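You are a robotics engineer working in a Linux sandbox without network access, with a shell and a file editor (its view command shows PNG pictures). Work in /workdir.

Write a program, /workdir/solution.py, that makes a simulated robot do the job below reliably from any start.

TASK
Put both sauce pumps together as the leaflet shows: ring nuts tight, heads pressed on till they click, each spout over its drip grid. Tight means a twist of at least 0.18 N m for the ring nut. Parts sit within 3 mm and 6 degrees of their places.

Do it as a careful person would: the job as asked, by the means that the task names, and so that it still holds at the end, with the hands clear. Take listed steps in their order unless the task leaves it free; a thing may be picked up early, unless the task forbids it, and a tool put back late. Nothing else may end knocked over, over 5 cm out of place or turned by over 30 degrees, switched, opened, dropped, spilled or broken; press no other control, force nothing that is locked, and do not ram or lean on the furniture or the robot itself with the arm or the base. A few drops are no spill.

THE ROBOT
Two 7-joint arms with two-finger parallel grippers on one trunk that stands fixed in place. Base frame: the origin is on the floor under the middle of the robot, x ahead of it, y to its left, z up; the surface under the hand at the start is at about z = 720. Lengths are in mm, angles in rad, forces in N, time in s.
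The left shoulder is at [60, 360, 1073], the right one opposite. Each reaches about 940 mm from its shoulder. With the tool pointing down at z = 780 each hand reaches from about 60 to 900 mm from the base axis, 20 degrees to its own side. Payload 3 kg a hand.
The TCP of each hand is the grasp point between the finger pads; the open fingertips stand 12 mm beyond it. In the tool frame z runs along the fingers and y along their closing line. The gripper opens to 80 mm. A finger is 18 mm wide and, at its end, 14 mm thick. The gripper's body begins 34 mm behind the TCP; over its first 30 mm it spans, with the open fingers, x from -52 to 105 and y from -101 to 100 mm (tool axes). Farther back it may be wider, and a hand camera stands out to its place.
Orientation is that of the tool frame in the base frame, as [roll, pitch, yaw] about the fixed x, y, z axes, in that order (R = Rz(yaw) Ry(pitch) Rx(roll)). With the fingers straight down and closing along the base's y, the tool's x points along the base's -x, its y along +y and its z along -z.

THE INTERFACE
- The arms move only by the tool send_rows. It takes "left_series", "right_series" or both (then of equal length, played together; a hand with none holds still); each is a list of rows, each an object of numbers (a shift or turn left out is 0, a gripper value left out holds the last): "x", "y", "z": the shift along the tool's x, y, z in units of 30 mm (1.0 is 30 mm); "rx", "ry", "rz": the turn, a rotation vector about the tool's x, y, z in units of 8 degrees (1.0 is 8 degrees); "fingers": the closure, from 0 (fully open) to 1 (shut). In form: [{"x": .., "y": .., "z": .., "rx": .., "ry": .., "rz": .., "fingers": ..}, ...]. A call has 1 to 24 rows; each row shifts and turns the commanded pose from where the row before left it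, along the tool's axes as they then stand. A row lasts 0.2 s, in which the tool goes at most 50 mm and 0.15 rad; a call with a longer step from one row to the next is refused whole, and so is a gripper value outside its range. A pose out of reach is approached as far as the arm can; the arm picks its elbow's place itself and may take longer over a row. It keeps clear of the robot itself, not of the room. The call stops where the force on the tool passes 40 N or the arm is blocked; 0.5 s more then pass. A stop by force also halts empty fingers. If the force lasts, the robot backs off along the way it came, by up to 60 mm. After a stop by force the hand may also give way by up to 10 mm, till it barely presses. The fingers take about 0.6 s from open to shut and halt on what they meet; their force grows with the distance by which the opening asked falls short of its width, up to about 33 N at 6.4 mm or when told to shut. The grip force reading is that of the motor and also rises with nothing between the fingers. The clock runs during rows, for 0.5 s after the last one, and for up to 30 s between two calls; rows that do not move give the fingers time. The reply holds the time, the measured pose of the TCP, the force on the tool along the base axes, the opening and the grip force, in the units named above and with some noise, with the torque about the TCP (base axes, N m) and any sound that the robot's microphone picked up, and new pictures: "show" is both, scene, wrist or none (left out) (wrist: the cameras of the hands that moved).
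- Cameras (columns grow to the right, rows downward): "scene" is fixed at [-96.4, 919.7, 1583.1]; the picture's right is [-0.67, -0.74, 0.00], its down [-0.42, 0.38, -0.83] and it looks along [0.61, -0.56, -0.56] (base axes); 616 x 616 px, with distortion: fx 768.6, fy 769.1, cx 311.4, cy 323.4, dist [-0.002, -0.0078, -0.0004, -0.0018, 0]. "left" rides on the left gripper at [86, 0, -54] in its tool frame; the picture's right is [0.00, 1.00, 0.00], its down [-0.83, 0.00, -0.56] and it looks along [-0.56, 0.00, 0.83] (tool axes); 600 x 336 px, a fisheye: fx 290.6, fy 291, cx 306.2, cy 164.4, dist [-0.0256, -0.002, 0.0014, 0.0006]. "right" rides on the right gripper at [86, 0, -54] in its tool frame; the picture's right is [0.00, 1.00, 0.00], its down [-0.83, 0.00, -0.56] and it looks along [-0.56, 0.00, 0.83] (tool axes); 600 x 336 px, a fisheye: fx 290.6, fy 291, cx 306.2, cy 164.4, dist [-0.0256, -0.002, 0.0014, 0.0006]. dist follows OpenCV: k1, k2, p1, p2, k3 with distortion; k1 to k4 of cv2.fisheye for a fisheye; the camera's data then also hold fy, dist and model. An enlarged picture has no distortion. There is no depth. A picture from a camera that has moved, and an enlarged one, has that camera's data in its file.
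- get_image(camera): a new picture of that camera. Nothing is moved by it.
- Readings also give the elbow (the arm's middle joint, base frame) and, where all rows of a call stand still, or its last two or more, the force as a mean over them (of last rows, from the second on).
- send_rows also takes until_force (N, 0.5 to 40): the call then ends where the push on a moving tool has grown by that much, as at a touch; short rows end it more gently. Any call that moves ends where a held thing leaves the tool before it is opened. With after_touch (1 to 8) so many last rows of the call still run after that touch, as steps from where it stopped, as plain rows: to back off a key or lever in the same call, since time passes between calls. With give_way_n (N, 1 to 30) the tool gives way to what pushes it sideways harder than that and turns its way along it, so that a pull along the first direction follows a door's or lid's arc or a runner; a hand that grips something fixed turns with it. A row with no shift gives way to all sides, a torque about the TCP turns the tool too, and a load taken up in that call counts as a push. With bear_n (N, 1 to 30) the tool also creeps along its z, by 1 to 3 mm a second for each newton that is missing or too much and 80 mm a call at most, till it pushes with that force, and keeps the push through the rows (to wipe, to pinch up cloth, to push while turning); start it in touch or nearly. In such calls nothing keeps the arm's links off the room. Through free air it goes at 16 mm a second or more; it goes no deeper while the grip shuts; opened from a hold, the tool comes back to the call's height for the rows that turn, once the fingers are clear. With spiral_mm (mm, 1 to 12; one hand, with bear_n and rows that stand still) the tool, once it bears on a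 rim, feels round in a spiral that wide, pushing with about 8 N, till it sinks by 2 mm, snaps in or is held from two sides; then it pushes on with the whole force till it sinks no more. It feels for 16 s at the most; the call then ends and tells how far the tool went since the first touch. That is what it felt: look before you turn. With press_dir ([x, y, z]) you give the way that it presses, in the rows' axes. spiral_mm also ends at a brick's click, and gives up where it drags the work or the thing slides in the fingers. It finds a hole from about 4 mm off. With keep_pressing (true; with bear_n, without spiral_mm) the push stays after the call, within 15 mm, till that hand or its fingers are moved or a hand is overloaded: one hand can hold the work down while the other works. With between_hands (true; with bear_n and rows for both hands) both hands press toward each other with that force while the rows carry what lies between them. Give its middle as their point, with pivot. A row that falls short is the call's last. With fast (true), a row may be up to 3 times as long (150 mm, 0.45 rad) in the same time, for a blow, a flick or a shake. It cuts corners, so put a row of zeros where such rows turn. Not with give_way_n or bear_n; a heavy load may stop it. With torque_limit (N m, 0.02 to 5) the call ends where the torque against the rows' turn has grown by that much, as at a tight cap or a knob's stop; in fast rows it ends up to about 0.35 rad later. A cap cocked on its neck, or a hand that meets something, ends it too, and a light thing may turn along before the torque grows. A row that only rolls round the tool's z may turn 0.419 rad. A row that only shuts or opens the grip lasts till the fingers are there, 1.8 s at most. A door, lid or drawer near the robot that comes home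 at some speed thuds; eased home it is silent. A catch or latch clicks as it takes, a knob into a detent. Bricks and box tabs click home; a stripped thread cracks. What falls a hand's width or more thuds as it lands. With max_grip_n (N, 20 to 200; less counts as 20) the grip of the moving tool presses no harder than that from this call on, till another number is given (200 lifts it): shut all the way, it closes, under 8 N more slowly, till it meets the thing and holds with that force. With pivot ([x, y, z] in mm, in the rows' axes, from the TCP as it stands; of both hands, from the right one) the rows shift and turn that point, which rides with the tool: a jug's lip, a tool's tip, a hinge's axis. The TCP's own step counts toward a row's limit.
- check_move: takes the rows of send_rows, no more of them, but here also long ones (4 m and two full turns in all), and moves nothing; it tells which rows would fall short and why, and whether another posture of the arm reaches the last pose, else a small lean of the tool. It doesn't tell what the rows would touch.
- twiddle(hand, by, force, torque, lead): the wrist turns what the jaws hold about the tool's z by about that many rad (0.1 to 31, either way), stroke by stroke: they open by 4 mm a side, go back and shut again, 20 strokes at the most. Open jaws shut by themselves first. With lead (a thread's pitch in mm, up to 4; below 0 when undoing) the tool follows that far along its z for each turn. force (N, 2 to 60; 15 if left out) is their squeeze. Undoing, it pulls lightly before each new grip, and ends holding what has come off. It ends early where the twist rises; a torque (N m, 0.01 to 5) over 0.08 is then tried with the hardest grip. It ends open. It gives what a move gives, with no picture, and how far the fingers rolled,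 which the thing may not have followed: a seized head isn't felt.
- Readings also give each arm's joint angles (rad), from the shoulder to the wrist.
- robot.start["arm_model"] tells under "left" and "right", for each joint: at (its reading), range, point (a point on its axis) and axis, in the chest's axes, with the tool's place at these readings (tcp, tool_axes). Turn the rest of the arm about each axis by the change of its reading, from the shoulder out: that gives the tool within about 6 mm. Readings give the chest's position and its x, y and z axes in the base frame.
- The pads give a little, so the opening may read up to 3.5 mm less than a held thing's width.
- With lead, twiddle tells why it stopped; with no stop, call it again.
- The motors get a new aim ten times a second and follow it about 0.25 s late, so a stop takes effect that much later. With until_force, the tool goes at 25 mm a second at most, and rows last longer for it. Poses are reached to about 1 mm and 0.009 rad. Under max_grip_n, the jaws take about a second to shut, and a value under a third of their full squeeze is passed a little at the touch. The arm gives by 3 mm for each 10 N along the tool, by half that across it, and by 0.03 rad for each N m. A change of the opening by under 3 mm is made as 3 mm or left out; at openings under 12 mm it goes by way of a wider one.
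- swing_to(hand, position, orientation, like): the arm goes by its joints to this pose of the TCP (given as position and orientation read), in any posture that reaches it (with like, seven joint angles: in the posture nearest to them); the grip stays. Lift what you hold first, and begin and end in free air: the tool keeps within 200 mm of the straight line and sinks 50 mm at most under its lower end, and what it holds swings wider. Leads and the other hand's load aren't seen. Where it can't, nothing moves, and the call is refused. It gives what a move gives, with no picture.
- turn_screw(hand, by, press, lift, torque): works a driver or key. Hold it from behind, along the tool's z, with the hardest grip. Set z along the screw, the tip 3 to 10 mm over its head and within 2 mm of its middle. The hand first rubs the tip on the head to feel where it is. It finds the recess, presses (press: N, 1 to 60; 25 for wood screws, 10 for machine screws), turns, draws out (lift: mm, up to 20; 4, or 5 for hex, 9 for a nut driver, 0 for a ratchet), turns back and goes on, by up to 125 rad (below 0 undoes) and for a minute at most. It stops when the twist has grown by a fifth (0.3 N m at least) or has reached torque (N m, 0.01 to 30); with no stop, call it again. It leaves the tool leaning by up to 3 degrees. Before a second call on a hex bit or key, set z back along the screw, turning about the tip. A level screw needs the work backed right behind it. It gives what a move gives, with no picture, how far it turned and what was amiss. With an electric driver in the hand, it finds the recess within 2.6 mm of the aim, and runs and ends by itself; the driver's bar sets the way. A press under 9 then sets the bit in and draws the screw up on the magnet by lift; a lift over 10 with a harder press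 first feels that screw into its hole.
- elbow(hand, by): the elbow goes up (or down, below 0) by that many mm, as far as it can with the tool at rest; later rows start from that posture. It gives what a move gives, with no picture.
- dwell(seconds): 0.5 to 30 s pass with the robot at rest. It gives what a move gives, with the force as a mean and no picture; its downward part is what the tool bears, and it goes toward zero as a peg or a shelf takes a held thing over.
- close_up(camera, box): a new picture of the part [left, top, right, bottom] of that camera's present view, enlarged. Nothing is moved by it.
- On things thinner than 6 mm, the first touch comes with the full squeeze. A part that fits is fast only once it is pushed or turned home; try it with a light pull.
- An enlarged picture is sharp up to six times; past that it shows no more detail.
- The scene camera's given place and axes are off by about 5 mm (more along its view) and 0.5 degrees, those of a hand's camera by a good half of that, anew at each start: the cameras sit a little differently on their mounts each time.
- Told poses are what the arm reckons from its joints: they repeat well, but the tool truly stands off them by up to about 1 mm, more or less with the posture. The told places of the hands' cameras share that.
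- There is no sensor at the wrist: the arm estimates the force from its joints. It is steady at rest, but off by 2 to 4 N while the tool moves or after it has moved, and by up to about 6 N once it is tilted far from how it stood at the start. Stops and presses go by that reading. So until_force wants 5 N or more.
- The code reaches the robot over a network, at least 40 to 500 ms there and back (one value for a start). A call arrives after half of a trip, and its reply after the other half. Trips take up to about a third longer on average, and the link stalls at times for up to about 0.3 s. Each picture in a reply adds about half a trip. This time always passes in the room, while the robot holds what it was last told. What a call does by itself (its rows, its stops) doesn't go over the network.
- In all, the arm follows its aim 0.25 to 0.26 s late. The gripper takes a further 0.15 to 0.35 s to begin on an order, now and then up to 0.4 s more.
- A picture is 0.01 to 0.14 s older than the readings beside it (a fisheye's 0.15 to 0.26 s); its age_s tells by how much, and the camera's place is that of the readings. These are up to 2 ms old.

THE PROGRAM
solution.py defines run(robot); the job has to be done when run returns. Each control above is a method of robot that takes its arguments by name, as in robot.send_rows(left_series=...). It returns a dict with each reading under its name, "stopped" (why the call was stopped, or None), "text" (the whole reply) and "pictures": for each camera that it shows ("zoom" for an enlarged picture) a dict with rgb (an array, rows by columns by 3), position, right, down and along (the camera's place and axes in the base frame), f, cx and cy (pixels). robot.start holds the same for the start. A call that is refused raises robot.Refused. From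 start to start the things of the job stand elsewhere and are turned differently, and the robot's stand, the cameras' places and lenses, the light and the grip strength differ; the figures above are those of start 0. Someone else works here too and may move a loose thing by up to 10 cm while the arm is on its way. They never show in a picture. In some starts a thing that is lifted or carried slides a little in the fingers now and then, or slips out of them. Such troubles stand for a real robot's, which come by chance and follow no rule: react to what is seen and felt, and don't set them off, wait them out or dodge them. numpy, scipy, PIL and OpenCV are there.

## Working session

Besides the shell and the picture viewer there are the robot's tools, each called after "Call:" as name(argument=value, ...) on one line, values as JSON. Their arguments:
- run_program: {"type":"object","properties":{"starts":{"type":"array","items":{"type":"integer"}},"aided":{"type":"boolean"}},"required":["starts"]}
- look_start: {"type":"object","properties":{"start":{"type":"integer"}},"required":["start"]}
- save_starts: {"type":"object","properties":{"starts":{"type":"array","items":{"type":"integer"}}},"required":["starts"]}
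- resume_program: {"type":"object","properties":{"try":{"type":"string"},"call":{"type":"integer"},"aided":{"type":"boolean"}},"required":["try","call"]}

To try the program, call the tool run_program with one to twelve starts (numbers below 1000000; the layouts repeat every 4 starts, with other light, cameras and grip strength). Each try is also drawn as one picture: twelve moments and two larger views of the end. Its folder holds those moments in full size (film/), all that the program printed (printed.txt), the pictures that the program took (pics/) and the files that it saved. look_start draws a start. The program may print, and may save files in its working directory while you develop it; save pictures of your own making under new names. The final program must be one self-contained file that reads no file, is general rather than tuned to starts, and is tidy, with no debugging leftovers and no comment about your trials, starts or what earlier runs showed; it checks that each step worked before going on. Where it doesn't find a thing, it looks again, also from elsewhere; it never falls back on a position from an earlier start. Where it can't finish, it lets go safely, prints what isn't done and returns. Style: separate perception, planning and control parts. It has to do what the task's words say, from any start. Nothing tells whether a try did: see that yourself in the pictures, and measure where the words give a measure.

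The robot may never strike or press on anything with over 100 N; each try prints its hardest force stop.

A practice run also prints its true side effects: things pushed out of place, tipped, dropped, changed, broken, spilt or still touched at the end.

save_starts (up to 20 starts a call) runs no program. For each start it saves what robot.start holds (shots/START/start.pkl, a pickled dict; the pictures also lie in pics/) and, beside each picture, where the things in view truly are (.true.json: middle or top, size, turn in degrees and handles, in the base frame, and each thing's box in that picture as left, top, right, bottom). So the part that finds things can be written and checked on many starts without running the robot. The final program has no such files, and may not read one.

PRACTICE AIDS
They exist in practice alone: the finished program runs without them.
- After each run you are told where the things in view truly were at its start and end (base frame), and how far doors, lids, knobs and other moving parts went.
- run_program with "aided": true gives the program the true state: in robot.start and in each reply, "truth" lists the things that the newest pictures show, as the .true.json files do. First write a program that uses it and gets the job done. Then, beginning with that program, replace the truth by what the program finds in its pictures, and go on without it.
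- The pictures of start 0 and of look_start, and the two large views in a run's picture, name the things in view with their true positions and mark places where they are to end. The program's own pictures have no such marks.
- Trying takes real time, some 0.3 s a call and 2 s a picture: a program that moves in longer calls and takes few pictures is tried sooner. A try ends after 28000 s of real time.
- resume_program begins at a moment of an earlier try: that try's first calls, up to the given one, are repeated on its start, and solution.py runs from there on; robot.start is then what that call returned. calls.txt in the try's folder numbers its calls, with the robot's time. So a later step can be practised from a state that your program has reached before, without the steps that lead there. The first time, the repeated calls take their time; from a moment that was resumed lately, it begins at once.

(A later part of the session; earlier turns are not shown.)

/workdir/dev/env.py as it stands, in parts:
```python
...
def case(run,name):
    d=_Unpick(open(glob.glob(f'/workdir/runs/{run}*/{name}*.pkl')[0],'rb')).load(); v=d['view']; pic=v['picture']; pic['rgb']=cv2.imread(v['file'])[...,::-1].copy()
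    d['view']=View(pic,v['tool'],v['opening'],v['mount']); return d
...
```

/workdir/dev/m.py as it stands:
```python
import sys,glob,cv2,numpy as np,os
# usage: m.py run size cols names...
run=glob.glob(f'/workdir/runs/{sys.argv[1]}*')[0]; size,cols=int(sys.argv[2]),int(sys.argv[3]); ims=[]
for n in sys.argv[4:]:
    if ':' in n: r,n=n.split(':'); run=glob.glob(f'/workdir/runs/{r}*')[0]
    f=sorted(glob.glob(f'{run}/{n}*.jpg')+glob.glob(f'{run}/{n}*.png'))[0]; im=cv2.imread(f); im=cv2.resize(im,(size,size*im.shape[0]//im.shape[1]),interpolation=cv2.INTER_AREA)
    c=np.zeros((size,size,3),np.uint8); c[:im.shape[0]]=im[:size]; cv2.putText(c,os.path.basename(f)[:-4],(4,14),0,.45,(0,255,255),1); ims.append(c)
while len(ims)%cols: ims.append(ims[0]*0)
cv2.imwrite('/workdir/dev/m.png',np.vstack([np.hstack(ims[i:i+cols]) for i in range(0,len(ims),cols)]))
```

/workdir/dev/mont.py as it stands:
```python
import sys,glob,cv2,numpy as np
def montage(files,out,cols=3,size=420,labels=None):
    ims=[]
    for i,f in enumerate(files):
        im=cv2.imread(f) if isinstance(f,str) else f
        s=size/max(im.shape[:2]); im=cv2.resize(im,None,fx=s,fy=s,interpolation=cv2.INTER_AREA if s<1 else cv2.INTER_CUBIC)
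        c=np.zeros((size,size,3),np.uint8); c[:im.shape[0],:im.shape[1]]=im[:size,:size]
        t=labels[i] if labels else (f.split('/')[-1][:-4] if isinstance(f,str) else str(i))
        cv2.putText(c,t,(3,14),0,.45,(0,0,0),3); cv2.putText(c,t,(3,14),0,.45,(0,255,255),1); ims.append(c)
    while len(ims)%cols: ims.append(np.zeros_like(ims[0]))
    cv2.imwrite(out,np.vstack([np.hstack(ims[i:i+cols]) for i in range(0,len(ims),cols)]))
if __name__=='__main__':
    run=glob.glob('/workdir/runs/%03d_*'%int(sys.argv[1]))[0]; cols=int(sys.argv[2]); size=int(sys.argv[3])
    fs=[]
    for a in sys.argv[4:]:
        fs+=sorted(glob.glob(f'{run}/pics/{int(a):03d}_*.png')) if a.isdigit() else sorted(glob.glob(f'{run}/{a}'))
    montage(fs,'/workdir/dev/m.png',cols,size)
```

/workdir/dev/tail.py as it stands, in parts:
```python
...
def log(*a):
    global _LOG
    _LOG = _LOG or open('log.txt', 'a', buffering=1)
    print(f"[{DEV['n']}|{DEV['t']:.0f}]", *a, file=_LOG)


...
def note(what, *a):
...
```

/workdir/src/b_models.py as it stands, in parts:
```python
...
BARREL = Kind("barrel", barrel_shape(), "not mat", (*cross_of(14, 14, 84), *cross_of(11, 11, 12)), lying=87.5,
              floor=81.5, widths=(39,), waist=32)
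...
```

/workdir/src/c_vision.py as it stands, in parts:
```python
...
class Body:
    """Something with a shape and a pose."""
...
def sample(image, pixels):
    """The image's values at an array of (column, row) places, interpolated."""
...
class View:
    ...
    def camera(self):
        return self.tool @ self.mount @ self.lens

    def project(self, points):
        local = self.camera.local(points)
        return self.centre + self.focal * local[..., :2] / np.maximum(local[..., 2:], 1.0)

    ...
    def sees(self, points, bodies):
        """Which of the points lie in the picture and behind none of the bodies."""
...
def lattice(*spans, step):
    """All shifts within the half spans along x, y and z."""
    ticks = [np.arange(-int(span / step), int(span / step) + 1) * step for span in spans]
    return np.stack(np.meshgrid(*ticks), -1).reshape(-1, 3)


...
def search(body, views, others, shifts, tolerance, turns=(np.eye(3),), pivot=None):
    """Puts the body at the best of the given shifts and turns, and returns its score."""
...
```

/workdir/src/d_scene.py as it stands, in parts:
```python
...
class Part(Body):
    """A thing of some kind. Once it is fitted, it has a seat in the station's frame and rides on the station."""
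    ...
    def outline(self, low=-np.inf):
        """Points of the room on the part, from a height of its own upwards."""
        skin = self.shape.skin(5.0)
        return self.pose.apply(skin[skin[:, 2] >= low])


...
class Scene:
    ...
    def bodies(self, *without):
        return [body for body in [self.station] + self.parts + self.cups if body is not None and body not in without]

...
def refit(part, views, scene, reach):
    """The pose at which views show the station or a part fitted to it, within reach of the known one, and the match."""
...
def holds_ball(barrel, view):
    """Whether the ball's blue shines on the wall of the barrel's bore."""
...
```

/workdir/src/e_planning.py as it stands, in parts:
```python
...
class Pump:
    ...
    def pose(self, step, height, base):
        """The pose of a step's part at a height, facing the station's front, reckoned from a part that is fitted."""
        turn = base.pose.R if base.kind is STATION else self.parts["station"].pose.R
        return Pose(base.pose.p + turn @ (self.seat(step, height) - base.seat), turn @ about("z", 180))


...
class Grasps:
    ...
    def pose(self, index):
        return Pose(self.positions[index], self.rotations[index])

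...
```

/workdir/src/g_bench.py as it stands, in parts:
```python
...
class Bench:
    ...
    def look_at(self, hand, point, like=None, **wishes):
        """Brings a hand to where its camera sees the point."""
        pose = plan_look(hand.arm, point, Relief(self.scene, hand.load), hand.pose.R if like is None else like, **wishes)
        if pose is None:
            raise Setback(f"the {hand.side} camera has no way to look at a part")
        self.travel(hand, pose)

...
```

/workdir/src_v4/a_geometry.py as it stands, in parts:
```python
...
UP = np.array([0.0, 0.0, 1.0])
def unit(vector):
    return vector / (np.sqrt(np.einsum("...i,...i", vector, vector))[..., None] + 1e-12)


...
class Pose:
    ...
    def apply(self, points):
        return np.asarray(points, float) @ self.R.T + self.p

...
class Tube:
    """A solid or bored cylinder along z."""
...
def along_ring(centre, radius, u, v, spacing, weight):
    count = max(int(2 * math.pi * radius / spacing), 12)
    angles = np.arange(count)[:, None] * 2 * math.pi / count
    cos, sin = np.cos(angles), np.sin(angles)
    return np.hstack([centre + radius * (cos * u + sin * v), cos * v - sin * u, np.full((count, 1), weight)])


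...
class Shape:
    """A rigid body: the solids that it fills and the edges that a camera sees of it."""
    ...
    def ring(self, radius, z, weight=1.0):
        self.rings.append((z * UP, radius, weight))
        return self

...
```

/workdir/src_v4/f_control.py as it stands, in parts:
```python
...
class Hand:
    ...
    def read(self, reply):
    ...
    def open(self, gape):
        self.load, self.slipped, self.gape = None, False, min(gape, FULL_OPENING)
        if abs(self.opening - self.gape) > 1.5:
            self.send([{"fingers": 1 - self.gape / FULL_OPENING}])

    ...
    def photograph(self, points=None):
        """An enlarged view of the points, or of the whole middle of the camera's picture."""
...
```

View /workdir/dev/m.png

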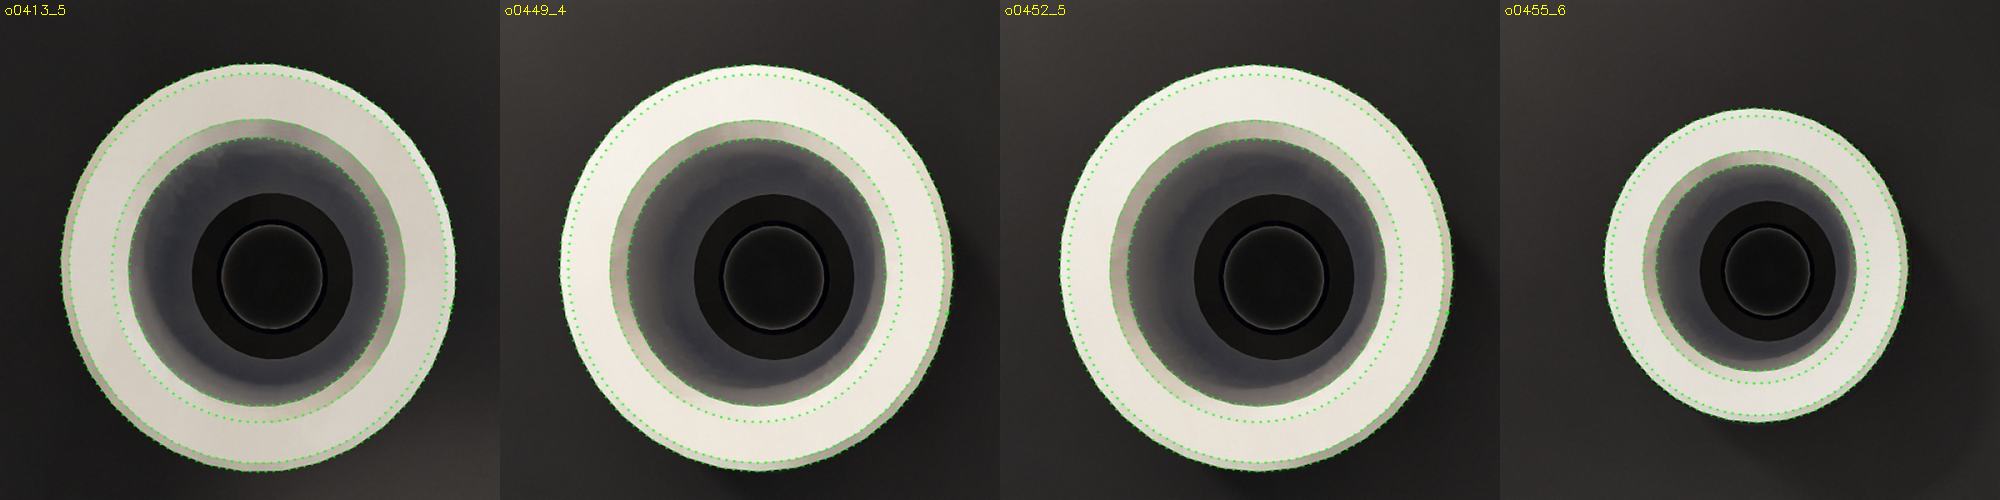

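```bash
cd /workdir; cat dev/build.py; grep -h "checkpoint [67] " runs/027_start*/log.txt; for s in 37 39 40 41 42 43 44 46; do echo $s $(grep blueness runs/027_start$s/log.txt | awk '{print $NF}'); done; sed -n 1,234p src/c_vision.py
```

```text
import glob,sys,re
# build.py | build.py final | build.py + extra.py | build.py RUN CALL [extra.py]
src=''.join(open(f).read() for f in sorted(glob.glob('/workdir/src/[a-y]_*.py')))
a=sys.argv[1:]
if a[:1]==['final']:
    src=''.join(l for l in src.splitlines(True) if not l.rstrip().endswith('#dev')).replace('  #final','')
else:
    src=''.join(l for l in src.splitlines(True) if not l.rstrip().endswith('#final'))
    res=None; extra=open(a[-1]).read() if a and a[-1].endswith('.py') else ''
    if a and a[0]!='+':
        res=glob.glob(f'/workdir/runs/{a[0]}*/job{int(a[1]):04d}.pkl')[0]
    src+=open('/workdir/dev/tail.py').read()+extra+f'\nRESUME={res!r}\nRESUME_CODE={"experiment(job)" if "def experiment" in extra else None!r}\n'
open('/workdir/solution.py','w').write(src); compile(src,'s','exec'); print(len(src.splitlines()),'lines')
[315|476] ==== checkpoint 6  call 315 real 474 cpu 45
[353|525] ==== checkpoint 7  call 353 real 512 cpu 48
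[293|378] ==== checkpoint 6  call 293 real 414 cpu 49
[328|417] ==== checkpoint 7  call 328 real 448 cpu 52
[267|329] ==== checkpoint 6  call 267 real 374 cpu 50
[303|365] ==== checkpoint 7  call 303 real 406 cpu 53
[378|464] ==== checkpoint 6  call 378 real 488 cpu 53
[413|501] ==== checkpoint 7  call 413 real 520 cpu 57
[713|837] ==== checkpoint 7  call 713 real 761 cpu 76
[292|370] ==== checkpoint 6  call 292 real 404 cpu 43
[327|408] ==== checkpoint 7  call 327 real 437 cpu 46
[295|490] ==== checkpoint 6  call 295 real 483 cpu 50
[326|538] ==== checkpoint 7  call 326 real 520 cpu 53
[273|337] ==== checkpoint 6  call 273 real 374 cpu 49
[308|373] ==== checkpoint 7  call 308 real 407 cpu 52
[379|460] ==== checkpoint 6  call 379 real 492 cpu 52
[416|501] ==== checkpoint 7  call 416 real 523 cpu 55
37 1.41 1.24
39 1.29 1.26
40 1.31 1.28
41 1.18 1.15 1.15 1.14
42 1.30 1.20
43 1.41 1.29
44 1.21 1.20
46 1.27 1.25


# ======================================================================================
# PERCEPTION 1: pictures, and fitting shapes to their edges
# ======================================================================================


class Body:
    """Something with a shape and a pose."""

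    def __init__(self, shape, pose):
        self.shape, self.pose = shape, pose

    @property
    def middle(self):
        return self.pose.apply(self.shape.middle)


def sample(image, pixels):
    """The image's values at an array of (column, row) places, interpolated."""
    flat = pixels.reshape(-1, 2).astype(np.float32)
    padded = np.zeros((-(-max(len(flat), 1) // 1024) * 1024, 2), np.float32)
    padded[:len(flat)] = flat
    values = cv2.remap(image, padded.reshape(-1, 1024, 2), None, cv2.INTER_LINEAR, borderMode=cv2.BORDER_REPLICATE)
    return values.reshape(len(padded), -1)[:len(flat)].reshape(pixels.shape[:-1] + image.shape[2:])


def camera_pose(picture):
    axes = np.array([picture["right"], picture["down"], picture["along"]], float).T
    return Pose(picture["position"], Rotation.from_matrix(axes).as_matrix())


class View:
    """A hand camera's enlarged picture and how points of the room fall in it.

    tool and opening are the hand's at that time; mount is the camera's offset from its usual place,
    in the tool's frame, shared by all views of that camera; screens are what the hand had before the camera."""

    def __init__(self, picture, tool, opening, mount):
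        self.rgb = np.asarray(picture["rgb"])
        self.lens = Pose(LENS, tool.R.T @ camera_pose(picture).R)
        self.tool, self.mount, self.screens = tool, mount, [Body(finger_shape(round(opening)), tool)]
        self.focal, self.centre = picture["f"], np.array([picture["cx"], picture["cy"]], float)
        self.size = np.array(self.rgb.shape[1::-1])
        self.tone = cv2.GaussianBlur(np.sqrt(self.rgb.astype(np.float32) / 255 + 0.01), (0, 0), 0.9)
        dx, dy = (cv2.Sobel(self.tone, cv2.CV_32F, *order, scale=0.125) for order in ((1, 0), (0, 1)))
        self.slant = cv2.GaussianBlur(np.dstack([(dx * dx - dy * dy).mean(2), 2 * (dx * dy).mean(2)]), (0, 0), 0.8)
        self.faint = max(3 * math.sqrt(np.percentile(np.linalg.norm(self.slant, axis=2), 35)), 0.003)
        self._fields, self._tints = {}, None

    @property
    def camera(self):
        return self.tool @ self.mount @ self.lens

    def project(self, points):
        local = self.camera.local(points)
        return self.centre + self.focal * local[..., :2] / np.maximum(local[..., 2:], 1.0)

    def inside(self, pixels, margin=3):
        columns, rows = pixels[..., 0], pixels[..., 1]
        return (columns >= margin) & (rows >= margin) & (columns < self.size[0] - margin) & (rows < self.size[1] - margin)

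    def scale(self, point):
        """Pixels to the millimetre at a point."""
        return self.focal / np.linalg.norm(point - self.camera.p)

    def sees(self, points, bodies):
        """Which of the points lie in the picture and behind none of the bodies."""
        eye = self.camera.p
        seen = self.inside(self.project(points))
        for body in list(bodies) + self.screens:
            if seen.any():
                seen[seen] = ~body.shape.blocks(body.pose.local(points[seen]), body.pose.local(eye))
        return seen

    def edges(self, body, others, spacing):
        """The body's visible edge points, with their tangents and weights."""
        points, tangents, weights = body.shape.edges(body.pose.local(self.camera.p), spacing)
        points, tangents = body.pose.apply(points), tangents @ body.pose.R.T
        seen = self.sees(points, [body] + [other for other in others if other is not body])
        return points[seen], tangents[seen], weights[seen]

    def exposure(self, body, others):
        """The share of the body's edges on the camera's side that show in the picture."""
        eye = body.pose.local(self.camera.p)
        points = body.shape.edges(eye, 3.0)[0]
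        facing = body.pose.apply(points[~body.shape.blocks(points, eye)])
        return self.sees(facing, [other for other in others if other is not body]).mean()

    def normals(self, points, tangents):
        along = unit(self.project(points + 0.1 * tangents) - self.project(points))
        return np.stack([-along[..., 1], along[..., 0]], -1)

    def tint(self, name):
        """A map of the pixels that show the named colour."""
        if self._tints is None:
            red, green, blue = cv2.GaussianBlur(self.rgb, (0, 0), 1.0).astype(np.float32).transpose(2, 0, 1) + 8
            light = (red + green + blue) / 3
            mat = (blue > 1.25 * red) & (green > 1.12 * red) & (blue < 1.45 * green) & (light > 45)
            level = np.median(light[mat]) if mat.mean() > 0.03 else 0.6 * np.percentile(light, 90)
            grey = (blue < 1.25 * red) & (red < 1.35 * blue)
            sharp = (np.linalg.norm(self.slant, axis=2) > 0.012 ** 2).astype(np.float32)
            tints = {"mat": mat, "dark": (grey | (light < 40)) & (light < level), "not mat": ~mat,
                     "light": light > 1.25 * level, "blue": (blue > 1.45 * green) & (blue > 1.6 * red),
                     "red": (red > 1.7 * green) & (red > 1.6 * blue) & (green < 1.35 * blue),
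                     "yellow": (green > 1.5 * blue) & (green > 0.6 * red) & (red > green),
                     "busy": cv2.GaussianBlur(sharp, (0, 0), 3) > 0.45}
            tints["sauce"] = tints["red"] | tints["yellow"]
            tints["gaudy"] = (green > 1.25 * np.maximum(red, blue)) | (red > 2.2 * blue)
            self._tints = {key: mask.astype(np.uint8) for key, mask in tints.items()}
        return self._tints[name]

    def field(self, blur):
        """The direction of the edges at each pixel, as a doubled angle; faint edges give short vectors."""
        blur = max(round(blur * 2) / 2, 0.5)
        if blur not in self._fields:
            field = self.slant / (np.linalg.norm(self.slant, axis=2, keepdims=True) + self.faint ** 2)
            self._fields[blur] = cv2.GaussianBlur(field, (0, 0), blur) * math.sqrt(1 + (blur / 2.5) ** 2)
        return self._fields[blur]

    def agreement(self, points, tangents, shifts, blur):
        """For each shift of the edge points, how well each lies on an edge of its own direction."""
        normals = self.normals(points, tangents)
        doubled = np.c_[normals[:, 0] ** 2 - normals[:, 1] ** 2, 2 * normals[:, 0] * normals[:, 1]]
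        pixels = self.project(points + shifts[:, None])
        return np.einsum("sij,ij->si", sample(self.field(blur), pixels), doubled) * self.inside(pixels)

    def nearest_edges(self, pixels, normals, reach):
        """Along each normal, the offset of the likeliest edge within reach, and its strength (0 to 1)."""
        steps = np.arange(-math.ceil(reach) - 2, math.ceil(reach) + 2.1, 0.5)
        line = pixels[:, None] + steps[:, None] * normals[:, None]
        sideways = (normals[:, ::-1] * [1.5, -1.5])[:, None]
        tones = sum(sample(self.tone, line + k * sideways) for k in (-1, 0, 1)) / 3
        slope = np.sqrt(((tones[:, 2:] - tones[:, :-2]) ** 2).mean(-1))
        before, here, after, steps = slope[:, :-2], slope[:, 1:-1], slope[:, 2:], steps[2:-2]
        strength = here ** 2 / (here ** 2 + self.faint ** 2) * ((here >= before) & (here > after))
        best = np.argmax(strength * here ** 0.25 * np.exp(-(steps / reach) ** 2), axis=1)
        pick = np.arange(len(pixels)), best
        curve = np.minimum(before[pick] - 2 * here[pick] + after[pick], -1e-9)
        return steps[best] + 0.25 * np.clip((before[pick] - after[pick]) / curve, -2, 2), strength[pick]

    def misfit(self, body, others, reach):
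        """The body's edge points, how far (mm) and which way each lies from the picture's edge, and how surely."""
        points, tangents, weights = self.edges(body, others, max(4 / self.scale(body.middle), 0.6))
        if len(points) < 8:
            return np.zeros((0, 3)), np.zeros(0), np.zeros((0, 3)), np.zeros(0)
        pixels, normals = self.project(points), self.normals(points, tangents)
        slopes = np.stack([((self.project(points + 0.1 * e) - pixels) * normals).sum(1) for e in np.eye(3)], 1) / 0.1
        scale = np.linalg.norm(slopes, axis=1)
        reach_px = max(reach * np.median(scale), 1.5)
        offsets, strength = self.nearest_edges(pixels, normals, reach_px)
        trust = strength / (1 + (offsets / (0.4 * reach_px)) ** 2)
        return points, offsets / scale, slopes / scale[:, None], 0.2 * weights * trust / (0.1 ** 2 + (0.5 / scale) ** 2)


def tint_share(views, name, points, bodies=None):
    """For each point, the share of the views of it that show the named colour there (-1 if there is none)."""
    votes, count = np.zeros(len(points)), np.zeros(len(points))
    for view in views:
        pixels = view.project(points)
        seen = view.inside(pixels) if bodies is None else view.sees(points, bodies)
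        votes += sample(view.tint(name), pixels) * seen
        count += seen
    return np.where(count > 0, votes / np.maximum(count, 1), -1)


def leverage(points, directions, origin):
    """How a small shift and turn about origin move the points along the directions."""
    return np.c_[directions, np.cross(points - origin, directions)]


def nudged(pose, step, origin=None):
    return pose.turned(rotation(step[3:]), pose.p if origin is None else origin).shifted(step[:3])


def offset_from(anchor, pose):
    return np.r_[pose.p - anchor.p, rotation_vector(pose.R @ anchor.R.T)]


def stiffness(shifts, turns, axes=np.eye(3)):
    """The prior of a pose that may be off by these shifts (mm) and turns (degrees) in the given axes."""
    frame = np.kron(np.eye(2), axes)
    return frame @ np.diag(1 / np.r_[shifts, np.radians(turns)] ** 2) @ frame.T


def refine(body, views, others, prior, anchor=None, pivot=None, reaches=(1.2, 0.8, 0.5, 0.35, 0.3)):
    """Moves the body onto the edges in the views; the prior holds its point at pivot near the anchor."""
    anchor = anchor or body.pose
    handle = Pose(np.zeros(3) if pivot is None else anchor.local(pivot))
    for reach in reaches:
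        origin = (body.pose @ handle).p
        matrix, pull = prior.copy(), -prior @ offset_from(anchor @ handle, body.pose @ handle)
        for view in views:
            points, gaps, directions, precision = view.misfit(body, others, reach)
            rows = leverage(points, directions, origin)
            matrix += rows.T @ (rows * precision[:, None])
            pull += rows.T @ (gaps * precision)
        body.pose = nudged(body.pose, np.linalg.solve(matrix, pull), origin)


def lattice(*spans, step):
    """All shifts within the half spans along x, y and z."""
    ticks = [np.arange(-int(span / step), int(span / step) + 1) * step for span in spans]
    return np.stack(np.meshgrid(*ticks), -1).reshape(-1, 3)


def edge_scores(body, views, others, shifts, tolerance):
    """For each shift of the body, the mean agreement (up to 1) of its edges with the views."""
    total, weight = np.zeros(len(shifts)), 10.0
    for view in views:
        scale = view.scale(body.middle)
        points, tangents, weights = view.edges(body, others, max(5 / scale, 1.5))
        if len(points) >= 8:
            keep = slice(None, None, len(points) // (160 if len(shifts) > 1 else 1000) + 1)
            total += view.agreement(points[keep], tangents[keep], shifts, 0.5 * tolerance * scale) @ weights[keep]
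            weight += weights[keep].sum()
    return total / weight


def match(body, views, others):
    """How well the views bear out the body's pose."""
    return float(edge_scores(body, views, others, np.zeros((1, 3)), 0.3)[0])


def search(body, views, others, shifts, tolerance, turns=(np.eye(3),), pivot=None):
    """Puts the body at the best of the given shifts and turns, and returns its score."""
    pivot = body.pose.p if pivot is None else pivot
    trials = []
    for turn in turns:
        trial = Body(body.shape, body.pose.turned(turn, pivot))
        scores = edge_scores(trial, views, [other for other in others if other is not body], shifts, tolerance)
        trials.append((scores.max(), trial.pose.shifted(shifts[scores.argmax()])))
    score, body.pose = max(trials, key=lambda trial: trial[0])
    return float(score)
```

```bash
cd /workdir; cat > dev/xb.py <<'EOF'

def experiment(job):
    b = job.bench
    for pump in job.pumps:
        for hand in b.hands:
            for span in (150, 110, 200):
                barrel = pump.parts["barrel"]
                try:
                    b.look_at(hand, barrel.pose.apply(80 * UP), slant=0, span=span)
                except Setback as e:
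                    log(e); continue
                view = hand.photograph(barrel.outline(80))
                d = Part(BARREL, barrel.pose); d.seat = barrel.seat
                d.pose, score = refit(barrel, [view], b.scene, 6)
                note("empty", d, view, b.scene.bodies(barrel), barrel.pose, score)
                holds_ball(d, view)
EOF
python3 dev/build.py 027_start41 378 dev/xb.py; grep -n "def plan_look" -A32 src/e_planning.py
```

```text
2391 lines
409:def plan_look(arm, point, relief, like, slant=30.0, span=190, avoid=(), hang=FINGERTIP):
410-    """A tool pose near the rotation like that sees a point from about that slant and span, unlike the sights to avoid."""
411-    offsets, rotations, sights, spans = looking_poses()
412-    positions = point + offsets
413-    slants = np.degrees(np.arccos(np.minimum(-sights[:, 2], 1)))
414-    turn = np.degrees(np.arccos(np.clip((np.einsum("nij,ij->n", rotations, like) - 1) / 2, -1, 1)))
415-    costs = arm.strain(positions, rotations) + (np.log(spans / span) / 0.4) ** 2 + turn / 30
416-    costs += ((slants - slant) / (3 + slant / 2)) ** 2
417-    for sight in avoid:
418-        costs += 25 * np.exp((sights @ sight - 1) / 0.08)
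419-    costs[positions[:, 2] - hang < relief.base + TALLEST_PART + 10] = np.inf
420-    best = np.argsort(costs)[:400]
421-    hand = np.vstack([finger_shape(round(FULL_OPENING)).skin(10.0), PALM.skin(20.0)])
422-    room = relief.clearance(placed(hand, positions[best], rotations[best]) - (hang - FINGERTIP) * UP)
423-    room = np.minimum(room, relief.clearance(arm.underside(positions[best], rotations[best])))
424-    surface = np.append(point[:2], max(point[2], relief.base + relief.heights[map_cells(point)]))
425-    costs = costs[best] + np.where(room < 20, np.inf, 0) + 12 * relief.hiding(surface, surface - sights[best])
426-    index = best[costs.argmin()]
427-    return Pose(positions[index], rotations[index]) if np.isfinite(costs.min()) else None
428-
429-
430-def sweep(start, end, turn, bow):
431-    """Poses from start to end that turn by so many degrees about the upright and bow sideways by so many millimetres."""
432-    unturned, side = end.turned(about("z", -turn), end.p), np.cross(UP, unit((end.p - start.p) * [1, 1, 0]))
433-    count = math.ceil(max((start.distance(end) + abs(bow)) / 24, (abs(turn) + start.angle(unturned)) / 6, 1))
434-    poses = [(share, start.towards(unturned, share)) for share in np.linspace(0, 1, count + 1)]
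435-    return [pose.turned(about("z", share * turn), pose.p).shifted(4 * share * (1 - share) * bow * side) for share, pose in poses]
436-
437-
438-def plan_carry(arm, relief, start, end, points):
439-    """The poses by which a loaded hand that fills the points keeps low and over the bare mat; none if it cannot."""
440-    tops = ndimage.maximum_filter(relief.heights, int(2 * CARRY_GAP / MAP_CELL) + 1)
441-    littered = ndimage.distance_transform_edt((relief.heights >= 0) & (relief.heights < 1)) * MAP_CELL < 35
```

Call:
resume_program(try="027_start41", call=378)

```text
start 41: the program ran to its end; ended at 529 s after 51 calls; force stops 0; side effects: none; picture: runs/028_start41/film.png
truly, at the start (base frame, mm): sauce station middle [790.0, 208.0, 769.0], turned -94.0 degrees; drip grid middle [637.0, 274.0, 730.0], turned -101.0 degrees; pump lid middle [845.0, 405.0, 738.0], turned -87.0 degrees; pump barrel middle [945.0, 540.0, 766.0], turned -116.0 degrees; valve ball middle [586.0, 194.0, 738.0], turned -70.0 degrees; spring middle [789.0, -148.0, 748.0], turned -104.0 degrees; plunger middle [707.0, 564.0, 762.0], turned -64.0 degrees; portion collar middle [741.0, 28.0, 729.0], turned -104.0 degrees; drip grid middle [607.0, 67.0, 730.0], turned -87.0 degrees; pump lid middle [844.0, -31.0, 738.0], turned -72.0 degrees; pump barrel middle [868.0, -183.0, 769.0], turned -94.0 degrees; valve ball middle [602.0, 152.0, 738.0], turned -70.0 degrees; spring middle [703.0, -140.0, 748.0], turned -72.0 degrees; plunger middle [815.0, 535.0, 762.0], turned -101.0 degrees; portion collar middle [662.0, 57.0, 729.0], turned -104.0 degrees; ring nut middle [741.0, 411.0, 736.0], turned -81.0 degrees
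truly, at the end (base frame, mm): sauce station middle [790.0, 208.0, 769.0], turned -94.0 degrees; drip grid middle [728.0, 155.0, 738.0], turned -92.0 degrees; pump lid middle [822.0, 264.0, 823.0], turned -4.0 degrees; pump barrel middle [815.0, 150.0, 805.0], turned -109.0 degrees; valve ball middle [586.0, 194.0, 738.0], turned -70.0 degrees; spring middle [789.0, -148.0, 748.0], turned -104.0 degrees; plunger middle [707.0, 564.0, 762.0], turned -64.0 degrees; portion collar middle [741.0, 28.0, 729.0], turned -104.0 degrees; drip grid middle [735.0, 270.0, 738.0], turned -93.0 degrees; pump lid middle [815.0, 150.0, 823.0], turned -4.0 degrees; pump barrel middle [821.0, 264.0, 805.0], turned -38.0 degrees; valve ball middle [602.0, 152.0, 738.0], turned -70.0 degrees; spring middle [703.0, -140.0, 748.0], turned -72.0 degrees; plunger middle [815.0, 535.0, 762.0], turned -101.0 degrees; portion collar middle [662.0, 57.0, 729.0], turned -104.0 degrees; ring nut middle [741.0, 411.0, 736.0], turned -81.0 degrees
```

```bash
cd /workdir; grep -E "empty|blueness" runs/028_start41/log.txt | cut -c1-200; N=$(grep empty runs/028_start41/log.txt | awk '{print $NF}'); python3 dev/m.py 028_start41 400 4 $N
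```

```text
[384|475] * empty barrel 0.88 at [820.9 261.5 759.8] moved [-1.2 -2.   0.6] turned [-0. -0.  0.] lean 0.1 o0384_1
[384|475] * blueness 0.87
[387|477] * empty barrel 0.88 at [820.9 261.5 759.8] moved [-1.2 -2.   0.6] turned [-0. -0.  0.] lean 0.1 o0387_2
[387|477] * blueness 0.87
[390|479] * empty barrel 0.88 at [820.9 261.5 759.7] moved [-1.2 -2.   0.5] turned [-0. -0.  0.] lean 0.1 o0390_3
[390|479] * blueness 0.87
[396|490] * empty barrel 0.89 at [821.2 264.4 760.4] moved [-0.9  0.8  1.2] turned [ 0. -0.  0.] lean 0.1 o0396_4
[396|490] * blueness 0.91
[399|492] * empty barrel 0.81 at [821.2 264.5 760.4] moved [-0.8  0.9  1.2] turned [ 0. -0.  0.] lean 0.1 o0399_5
[399|492] * blueness 0.89
[403|496] * empty barrel 0.84 at [821.2 264.1 760.3] moved [-0.8  0.6  1.1] turned [-0. -0.  0.] lean 0.1 o0403_6
[403|496] * blueness 0.92
[408|506] * empty barrel 0.86 at [814.5 148.3 759.7] moved [-1.3 -0.5  0.4] turned [-0. -0.  0.] lean 0.1 o0408_7
[408|506] * blueness 0.90
[411|508] * empty barrel 0.86 at [814.5 148.3 759.7] moved [-1.3 -0.5  0.4] turned [-0. -0. -0.] lean 0.1 o0411_8
[411|508] * blueness 0.90
[415|511] * empty barrel 0.83 at [814.1 147.8 759.9] moved [-1.6 -1.   0.6] turned [-0. -0.  0.] lean 0.1 o0415_9
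[415|511] * blueness 0.91
[422|523] * empty barrel 0.86 at [815.1 150.2 760.3] moved [-0.6  1.4  1. ] turned [-0. -0.  0.] lean 0.1 o0422_0
[422|523] * blueness 0.91
[425|525] * empty barrel 0.83 at [815.1 150.2 760.4] moved [-0.6  1.4  1.1] turned [ 0. -0.  0.] lean 0.1 o0425_1
[425|525] * blueness 0.91
[429|528] * empty barrel 0.82 at [814.8 150.1 760.7] moved [-0.9  1.2  1.3] turned [-0. -0. -0.] lean 0.1 o0429_2
[429|528] * blueness 0.91
```

View /workdir/dev/m.png

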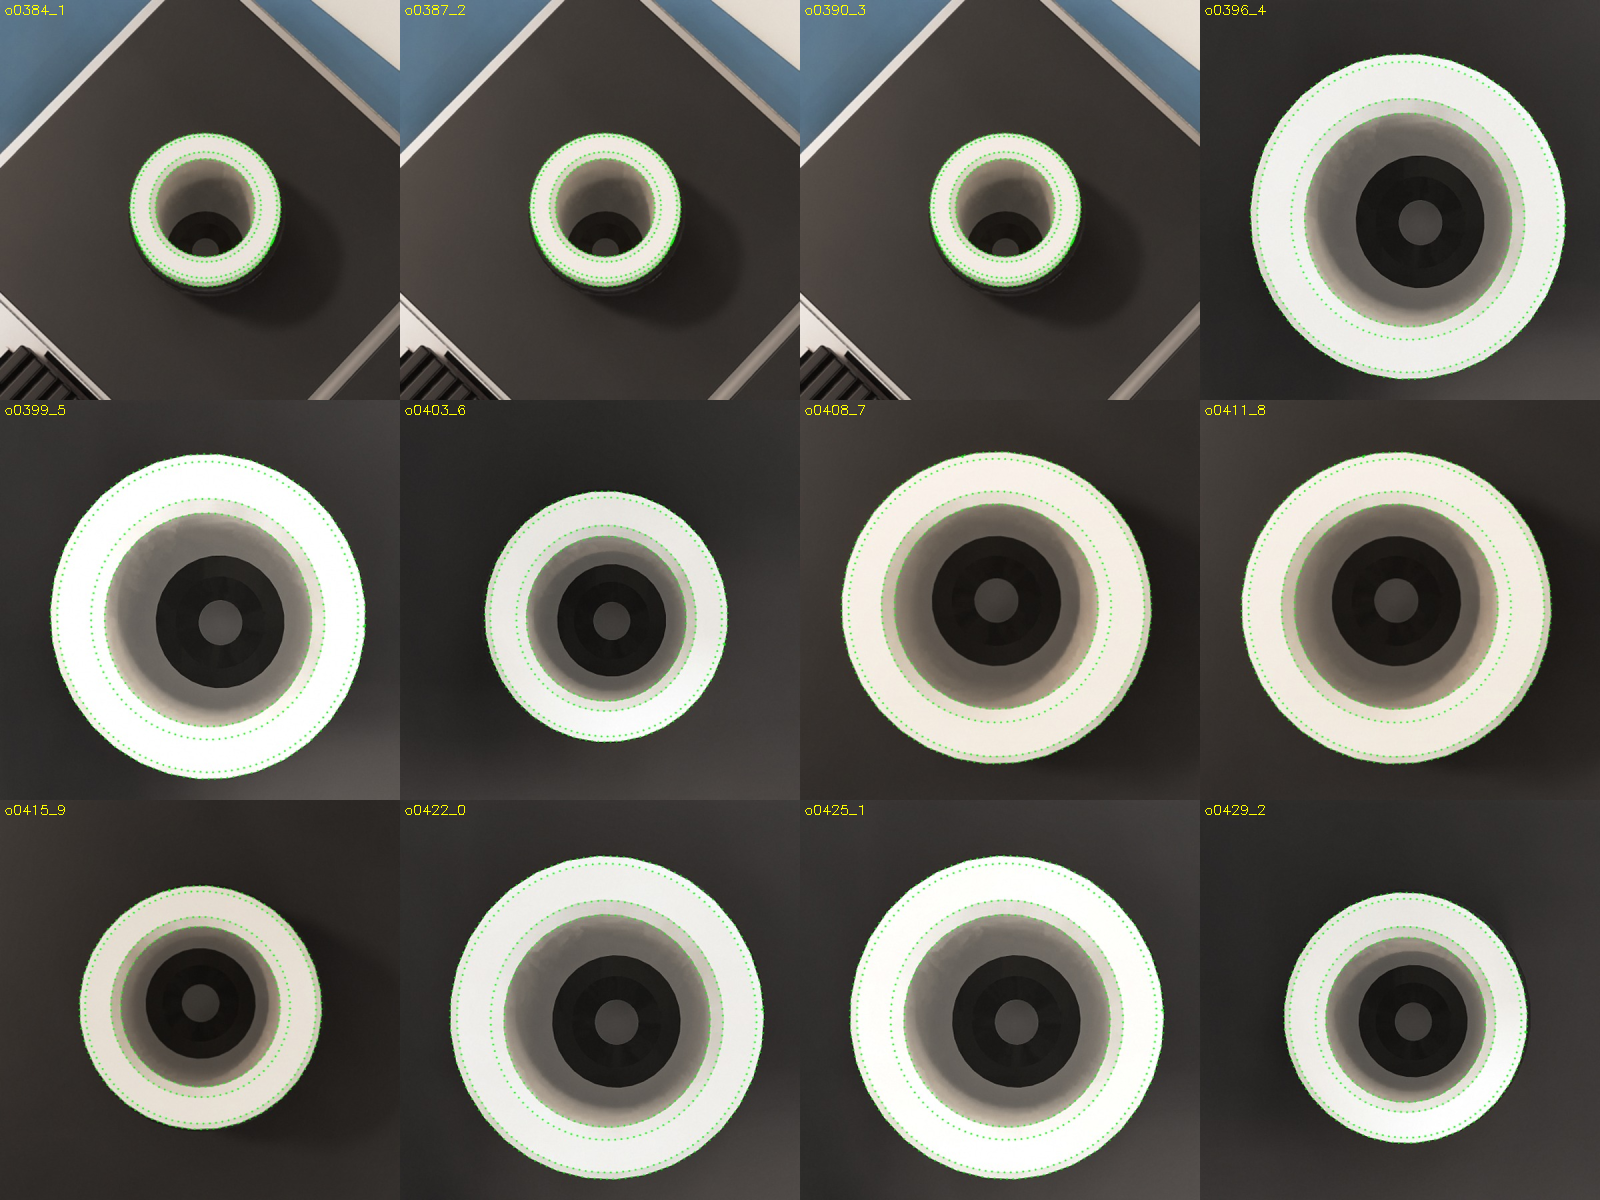

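```bash
cd /workdir; python3 dev/build.py 027_start37 315 dev/xb.py; grep -h -B1 blueness runs/027_start37/log.txt | cut -c1-160
```

```text
2391 lines
[353|525] * datum barrel 0.90 at [821.7 265.4 759.4] moved [-0.2  0.2  1. ] turned [-0. -0. -0.] lean 0.0 o0353_1
[353|525] * blueness 1.41
--
[385|566] * datum barrel 0.93 at [815.  148.6 759.7] moved [-0.1 -0.5  1.2] turned [-0.  0. -0.] lean 0.0 o0385_0
[385|566] * blueness 1.24
```

Call:
resume_program(try="027_start37", call=315)

```text
start 37: the program ran to its end; ended at 552 s after 49 calls; force stops 0; side effects: none; picture: runs/029_start37/film.png
truly, at the start (base frame, mm): sauce station middle [790.0, 208.0, 769.0], turned -94.0 degrees; drip grid middle [637.0, 274.0, 730.0], turned -101.0 degrees; pump lid middle [845.0, 405.0, 738.0], turned -87.0 degrees; pump barrel middle [945.0, 540.0, 766.0], turned -116.0 degrees; valve ball middle [586.0, 194.0, 738.0], turned -70.0 degrees; spring middle [789.0, -148.0, 748.0], turned -104.0 degrees; plunger middle [707.0, 564.0, 762.0], turned -64.0 degrees; portion collar middle [741.0, 28.0, 729.0], turned -104.0 degrees; drip grid middle [607.0, 67.0, 730.0], turned -87.0 degrees; pump lid middle [844.0, -31.0, 738.0], turned -72.0 degrees; pump barrel middle [868.0, -183.0, 769.0], turned -94.0 degrees; valve ball middle [602.0, 152.0, 738.0], turned -70.0 degrees; spring middle [703.0, -140.0, 748.0], turned -72.0 degrees; plunger middle [815.0, 535.0, 762.0], turned -101.0 degrees; portion collar middle [662.0, 57.0, 729.0], turned -104.0 degrees; ring nut middle [741.0, 411.0, 736.0], turned -81.0 degrees
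truly, at the end (base frame, mm): sauce station middle [790.0, 208.0, 769.0], turned -94.0 degrees; drip grid middle [728.0, 155.0, 738.0], turned -93.0 degrees; pump lid middle [823.0, 264.0, 823.0], turned -4.0 degrees; pump barrel middle [816.0, 148.0, 805.0], turned -109.0 degrees; valve ball middle [586.0, 194.0, 738.0], turned -70.0 degrees; spring middle [789.0, -148.0, 748.0], turned -104.0 degrees; plunger middle [707.0, 564.0, 762.0], turned -64.0 degrees; portion collar middle [741.0, 28.0, 729.0], turned -104.0 degrees; drip grid middle [736.0, 271.0, 738.0], turned -93.0 degrees; pump lid middle [816.0, 149.0, 823.0], turned -94.0 degrees; pump barrel middle [822.0, 265.0, 805.0], turned -39.0 degrees; valve ball middle [602.0, 152.0, 738.0], turned -70.0 degrees; spring middle [703.0, -140.0, 748.0], turned -72.0 degrees; plunger middle [815.0, 535.0, 762.0], turned -101.0 degrees; portion collar middle [662.0, 57.0, 729.0], turned -104.0 degrees; ring nut middle [741.0, 411.0, 736.0], turned -81.0 degrees
```

```bash
cd /workdir/dev; cat > t42.py <<'EOF'
from env import *
import re
def cases():
    for f in sorted(glob.glob('/workdir/runs/02[4-9]*/log.txt')):
        L=open(f).read().split('\n')
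        for a,b in zip(L,L[1:]):
            if 'blueness' in b:
                m=re.search(r'o\d{4}_\d',a)
                if m: yield f.split('/')[-2],m.group(0),'empty' in a
def col(barrel,view,radius,height):
    points = barrel.pose.apply(along_ring(height * UP, radius, *np.eye(3)[:2], 1.0, 1)[:, :3])
    s=view.sees(points,[barrel])
    return sample(view.rgb, view.project(points[s])).astype(float).mean(0)+1 if s.any() else np.ones(3)*np.nan
def ring_scores(barrel,view,z):
    out=[]
    for r in np.arange(3,13,0.5):
        b=Body(Shape([Tube(0.1,(0,0.1))]).ring(r,z),barrel.pose)
        out.append(search(b,[view],[barrel],lattice(1,1,0,step=0.25),0.3))
    return np.array(out)
if __name__=='__main__':
  for run,name,empty in cases():
    try: d=case(run,name)
    except Exception as e: continue
    b,v=d['body'],d['view']
    bl=lambda r,h:(lambda c:c[2]/c[0])(col(b,v,r,h))
    slant=np.degrees(np.arccos(unit(v.camera.p-b.pose.apply(80*UP))[2]))
    print(run,name,'E' if empty else 'B','sl %.0f'%slant,'rim %.2f'%bl(16.5,92),'wall',np.array([bl(12.6,h) for h in (15,25,40,60,80,88)])/bl(16.5,92),'floor %.2f'%(bl(10.5,5)/bl(16.5,92)),'lum c/f %.2f'%(col(b,v,2,3).sum()/col(b,v,10.5,5).sum()))
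EOF
python3 t42.py 2>&1 | cut -c1-150
```

```text
025_start33 o0391_5 B sl 1 rim 0.95 wall [1.34 1.51 1.49 1.37 1.11 1.07] floor 0.99 lum c/f 0.95
025_start35 o0380_7 B sl 1 rim 0.93 wall [1.18 1.28 1.3  1.17 1.05 1.03] floor 0.91 lum c/f 0.99
025_start35 o0416_6 B sl 1 rim 0.93 wall [1.17 1.28 1.3  1.22 1.06 1.05] floor 0.94 lum c/f 0.98
025_start36 o0357_2 B sl 2 rim 0.85 wall [1.16 1.24 1.28 1.27 1.11 1.07] floor 0.93 lum c/f 0.94
025_start36 o0459_5 B sl 2 rim 0.88 wall [1.17 1.26 1.28 1.17 1.   0.99] floor 0.90 lum c/f 0.98
025_start38 o0411_0 B sl 1 rim 0.96 wall [1.16 1.28 1.3  1.18 1.05 1.03] floor 0.93 lum c/f 0.97
025_start38 o0470_3 B sl 1 rim 0.95 wall [1.15 1.26 1.27 1.2  1.07 1.05] floor 0.96 lum c/f 0.95
027_start37 o0353_1 B sl 1 rim 1.02 wall [1.25 1.36 1.4  1.36 1.15 1.1 ] floor 0.99 lum c/f 0.95
027_start37 o0385_0 B sl 1 rim 0.99 wall [1.16 1.22 1.25 1.23 1.08 1.07] floor 1.01 lum c/f 0.93
027_start39 o0328_7 B sl 2 rim 0.98 wall [1.16 1.24 1.28 1.16 1.04 1.01] floor 0.93 lum c/f 0.94
027_start39 o0361_6 B sl 2 rim 0.97 wall [1.14 1.21 1.25 1.19 1.06 1.04] floor 0.95 lum c/f 0.92
027_start40 o0303_3 B sl 0 rim 0.94 wall [1.17 1.26 1.28 1.26 1.1  1.07] floor 0.92 lum c/f 0.94
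027_start40 o0338_2 B sl 1 rim 0.95 wall [1.15 1.22 1.25 1.19 1.06 1.04] floor 0.89 lum c/f 0.92
027_start41 o0413_5 B sl 1 rim 0.91 wall [1.1  1.15 1.18 1.19 1.07 1.05] floor 0.95 lum c/f 0.84
027_start41 o0449_4 B sl 2 rim 0.93 wall [1.07 1.12 1.15 1.12 1.   0.99] floor 0.95 lum c/f 0.85
027_start41 o0452_5 B sl 2 rim 0.93 wall [1.07 1.12 1.15 1.13 1.   0.99] floor 0.94 lum c/f 0.88
027_start41 o0455_6 B sl 1 rim 0.94 wall [1.08 1.12 1.14 1.11 1.   0.99] floor 0.91 lum c/f 0.86
027_start42 o0327_7 B sl 1 rim 0.93 wall [1.18 1.28 1.29 1.18 1.06 1.04] floor 0.93 lum c/f 0.98
027_start42 o0360_6 B sl 1 rim 0.92 wall [1.11 1.17 1.19 1.17 1.06 1.05] floor 0.94 lum c/f 0.95
027_start43 o0326_7 B sl 0 rim 0.98 wall [1.27 1.41 1.4  1.25 1.08 1.06] floor 0.95 lum c/f 0.94
027_start43 o0362_6 B sl 0 rim 0.97 wall [1.18 1.25 1.29 1.26 1.09 1.07] floor 0.98 lum c/f 0.92
027_start44 o0308_3 B sl 1 rim 1.02 wall [1.08 1.17 1.2  1.23 1.08 1.06] floor 1.02 lum c/f 0.84
027_start44 o0342_2 B sl 1 rim 1.01 wall [1.1  1.16 1.2  1.18 1.05 1.04] floor 1.02 lum c/f 0.91
027_start46 o0416_9 B sl 1 rim 0.82 wall [1.14 1.26 1.28 1.17 1.04 1.03] floor 0.87 lum c/f 0.91
027_start46 o0450_8 B sl 1 rim 0.81 wall [1.12 1.23 1.27 1.2  1.06 1.05] floor 0.88 lum c/f 0.94
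028_start41 o0384_1 E sl 9 rim 0.94 wall [0.88 0.88 0.87 0.85 0.84 0.86] floor 0.80 lum c/f 2.16
028_start41 o0387_2 E sl 9 rim 0.94 wall [0.89 0.88 0.87 0.85 0.84 0.86] floor 0.81 lum c/f 2.15
028_start41 o0390_3 E sl 9 rim 0.94 wall [0.88 0.88 0.87 0.86 0.84 0.86] floor 0.81 lum c/f 2.12
028_start41 o0396_4 E sl 2 rim 0.98 wall [0.92 0.91 0.92 0.91 0.88 0.88] floor 0.89 lum c/f 2.50
028_start41 o0399_5 E sl 2 rim 1.00 wall [0.9  0.9  0.89 0.89 0.86 0.87] floor 0.88 lum c/f 2.43
028_start41 o0403_6 E sl 1 rim 0.98 wall [0.92 0.93 0.92 0.9  0.88 0.88] floor 0.89 lum c/f 2.37
028_start41 o0408_7 E sl 1 rim 0.93 wall [0.89 0.9  0.89 0.88 0.85 0.85] floor 0.83 lum c/f 2.47
028_start41 o0411_8 E sl 1 rim 0.93 wall [0.9  0.9  0.89 0.88 0.85 0.86] floor 0.83 lum c/f 2.49
028_start41 o0415_9 E sl 1 rim 0.92 wall [0.91 0.91 0.9  0.89 0.87 0.87] floor 0.82 lum c/f 2.52
028_start41 o0422_0 E sl 1 rim 0.98 wall [0.92 0.91 0.92 0.91 0.88 0.88] floor 0.90 lum c/f 2.35
028_start41 o0425_1 E sl 1 rim 0.99 wall [0.92 0.91 0.91 0.9  0.87 0.88] floor 0.89 lum c/f 2.33
028_start41 o0429_2 E sl 1 rim 0.98 wall [0.92 0.93 0.92 0.89 0.87 0.87] floor 0.89 lum c/f 2.40
029_start37 o0321_1 E sl 10 rim 0.96 wall [0.96 0.96 0.96 0.96 0.97 0.98] floor 0.94 lum c/f 1.62
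029_start37 o0324_2 E sl 10 rim 1.00 wall [0.93 0.93 0.93 0.92 0.93 0.95] floor 0.92 lum c/f 1.57
029_start37 o0327_3 E sl 10 rim 1.00 wall [0.93 0.93 0.93 0.92 0.93 0.95] floor 0.92 lum c/f 1.58
029_start37 o0332_4 E sl 1 rim 1.01 wall [0.98 0.97 0.97 0.97 0.98 0.98] floor 0.98 lum c/f 2.45
029_start37 o0335_5 E sl 1 rim 1.01 wall [0.97 0.97 0.97 0.97 0.98 0.98] floor 0.98 lum c/f 2.38
029_start37 o0339_6 E sl 1 rim 1.01 wall [0.98 0.97 0.97 0.96 0.97 0.98] floor 0.98 lum c/f 2.40
029_start37 o0344_7 E sl 1 rim 0.94 wall [1.   1.   1.   0.99 0.98 0.99] floor 0.96 lum c/f 2.34
029_start37 o0347_8 E sl 1 rim 0.94 wall [1.   1.   1.   0.99 0.98 0.99] floor 0.95 lum c/f 2.34
029_start37 o0351_9 E sl 1 rim 0.95 wall [0.99 1.   0.99 0.99 0.98 0.98] floor 0.95 lum c/f 2.43
029_start37 o0358_0 E sl 1 rim 1.01 wall [0.99 0.98 0.99 0.99 0.98 0.99] floor 0.98 lum c/f 2.34
029_start37 o0361_1 E sl 1 rim 1.01 wall [0.99 0.99 0.99 0.99 0.99 0.99] floor 0.97 lum c/f 2.26
029_start37 o0364_2 E sl 1 rim 1.01 wall [0.99 0.99 0.99 0.97 0.97 0.98] floor 0.98 lum c/f 2.34
```

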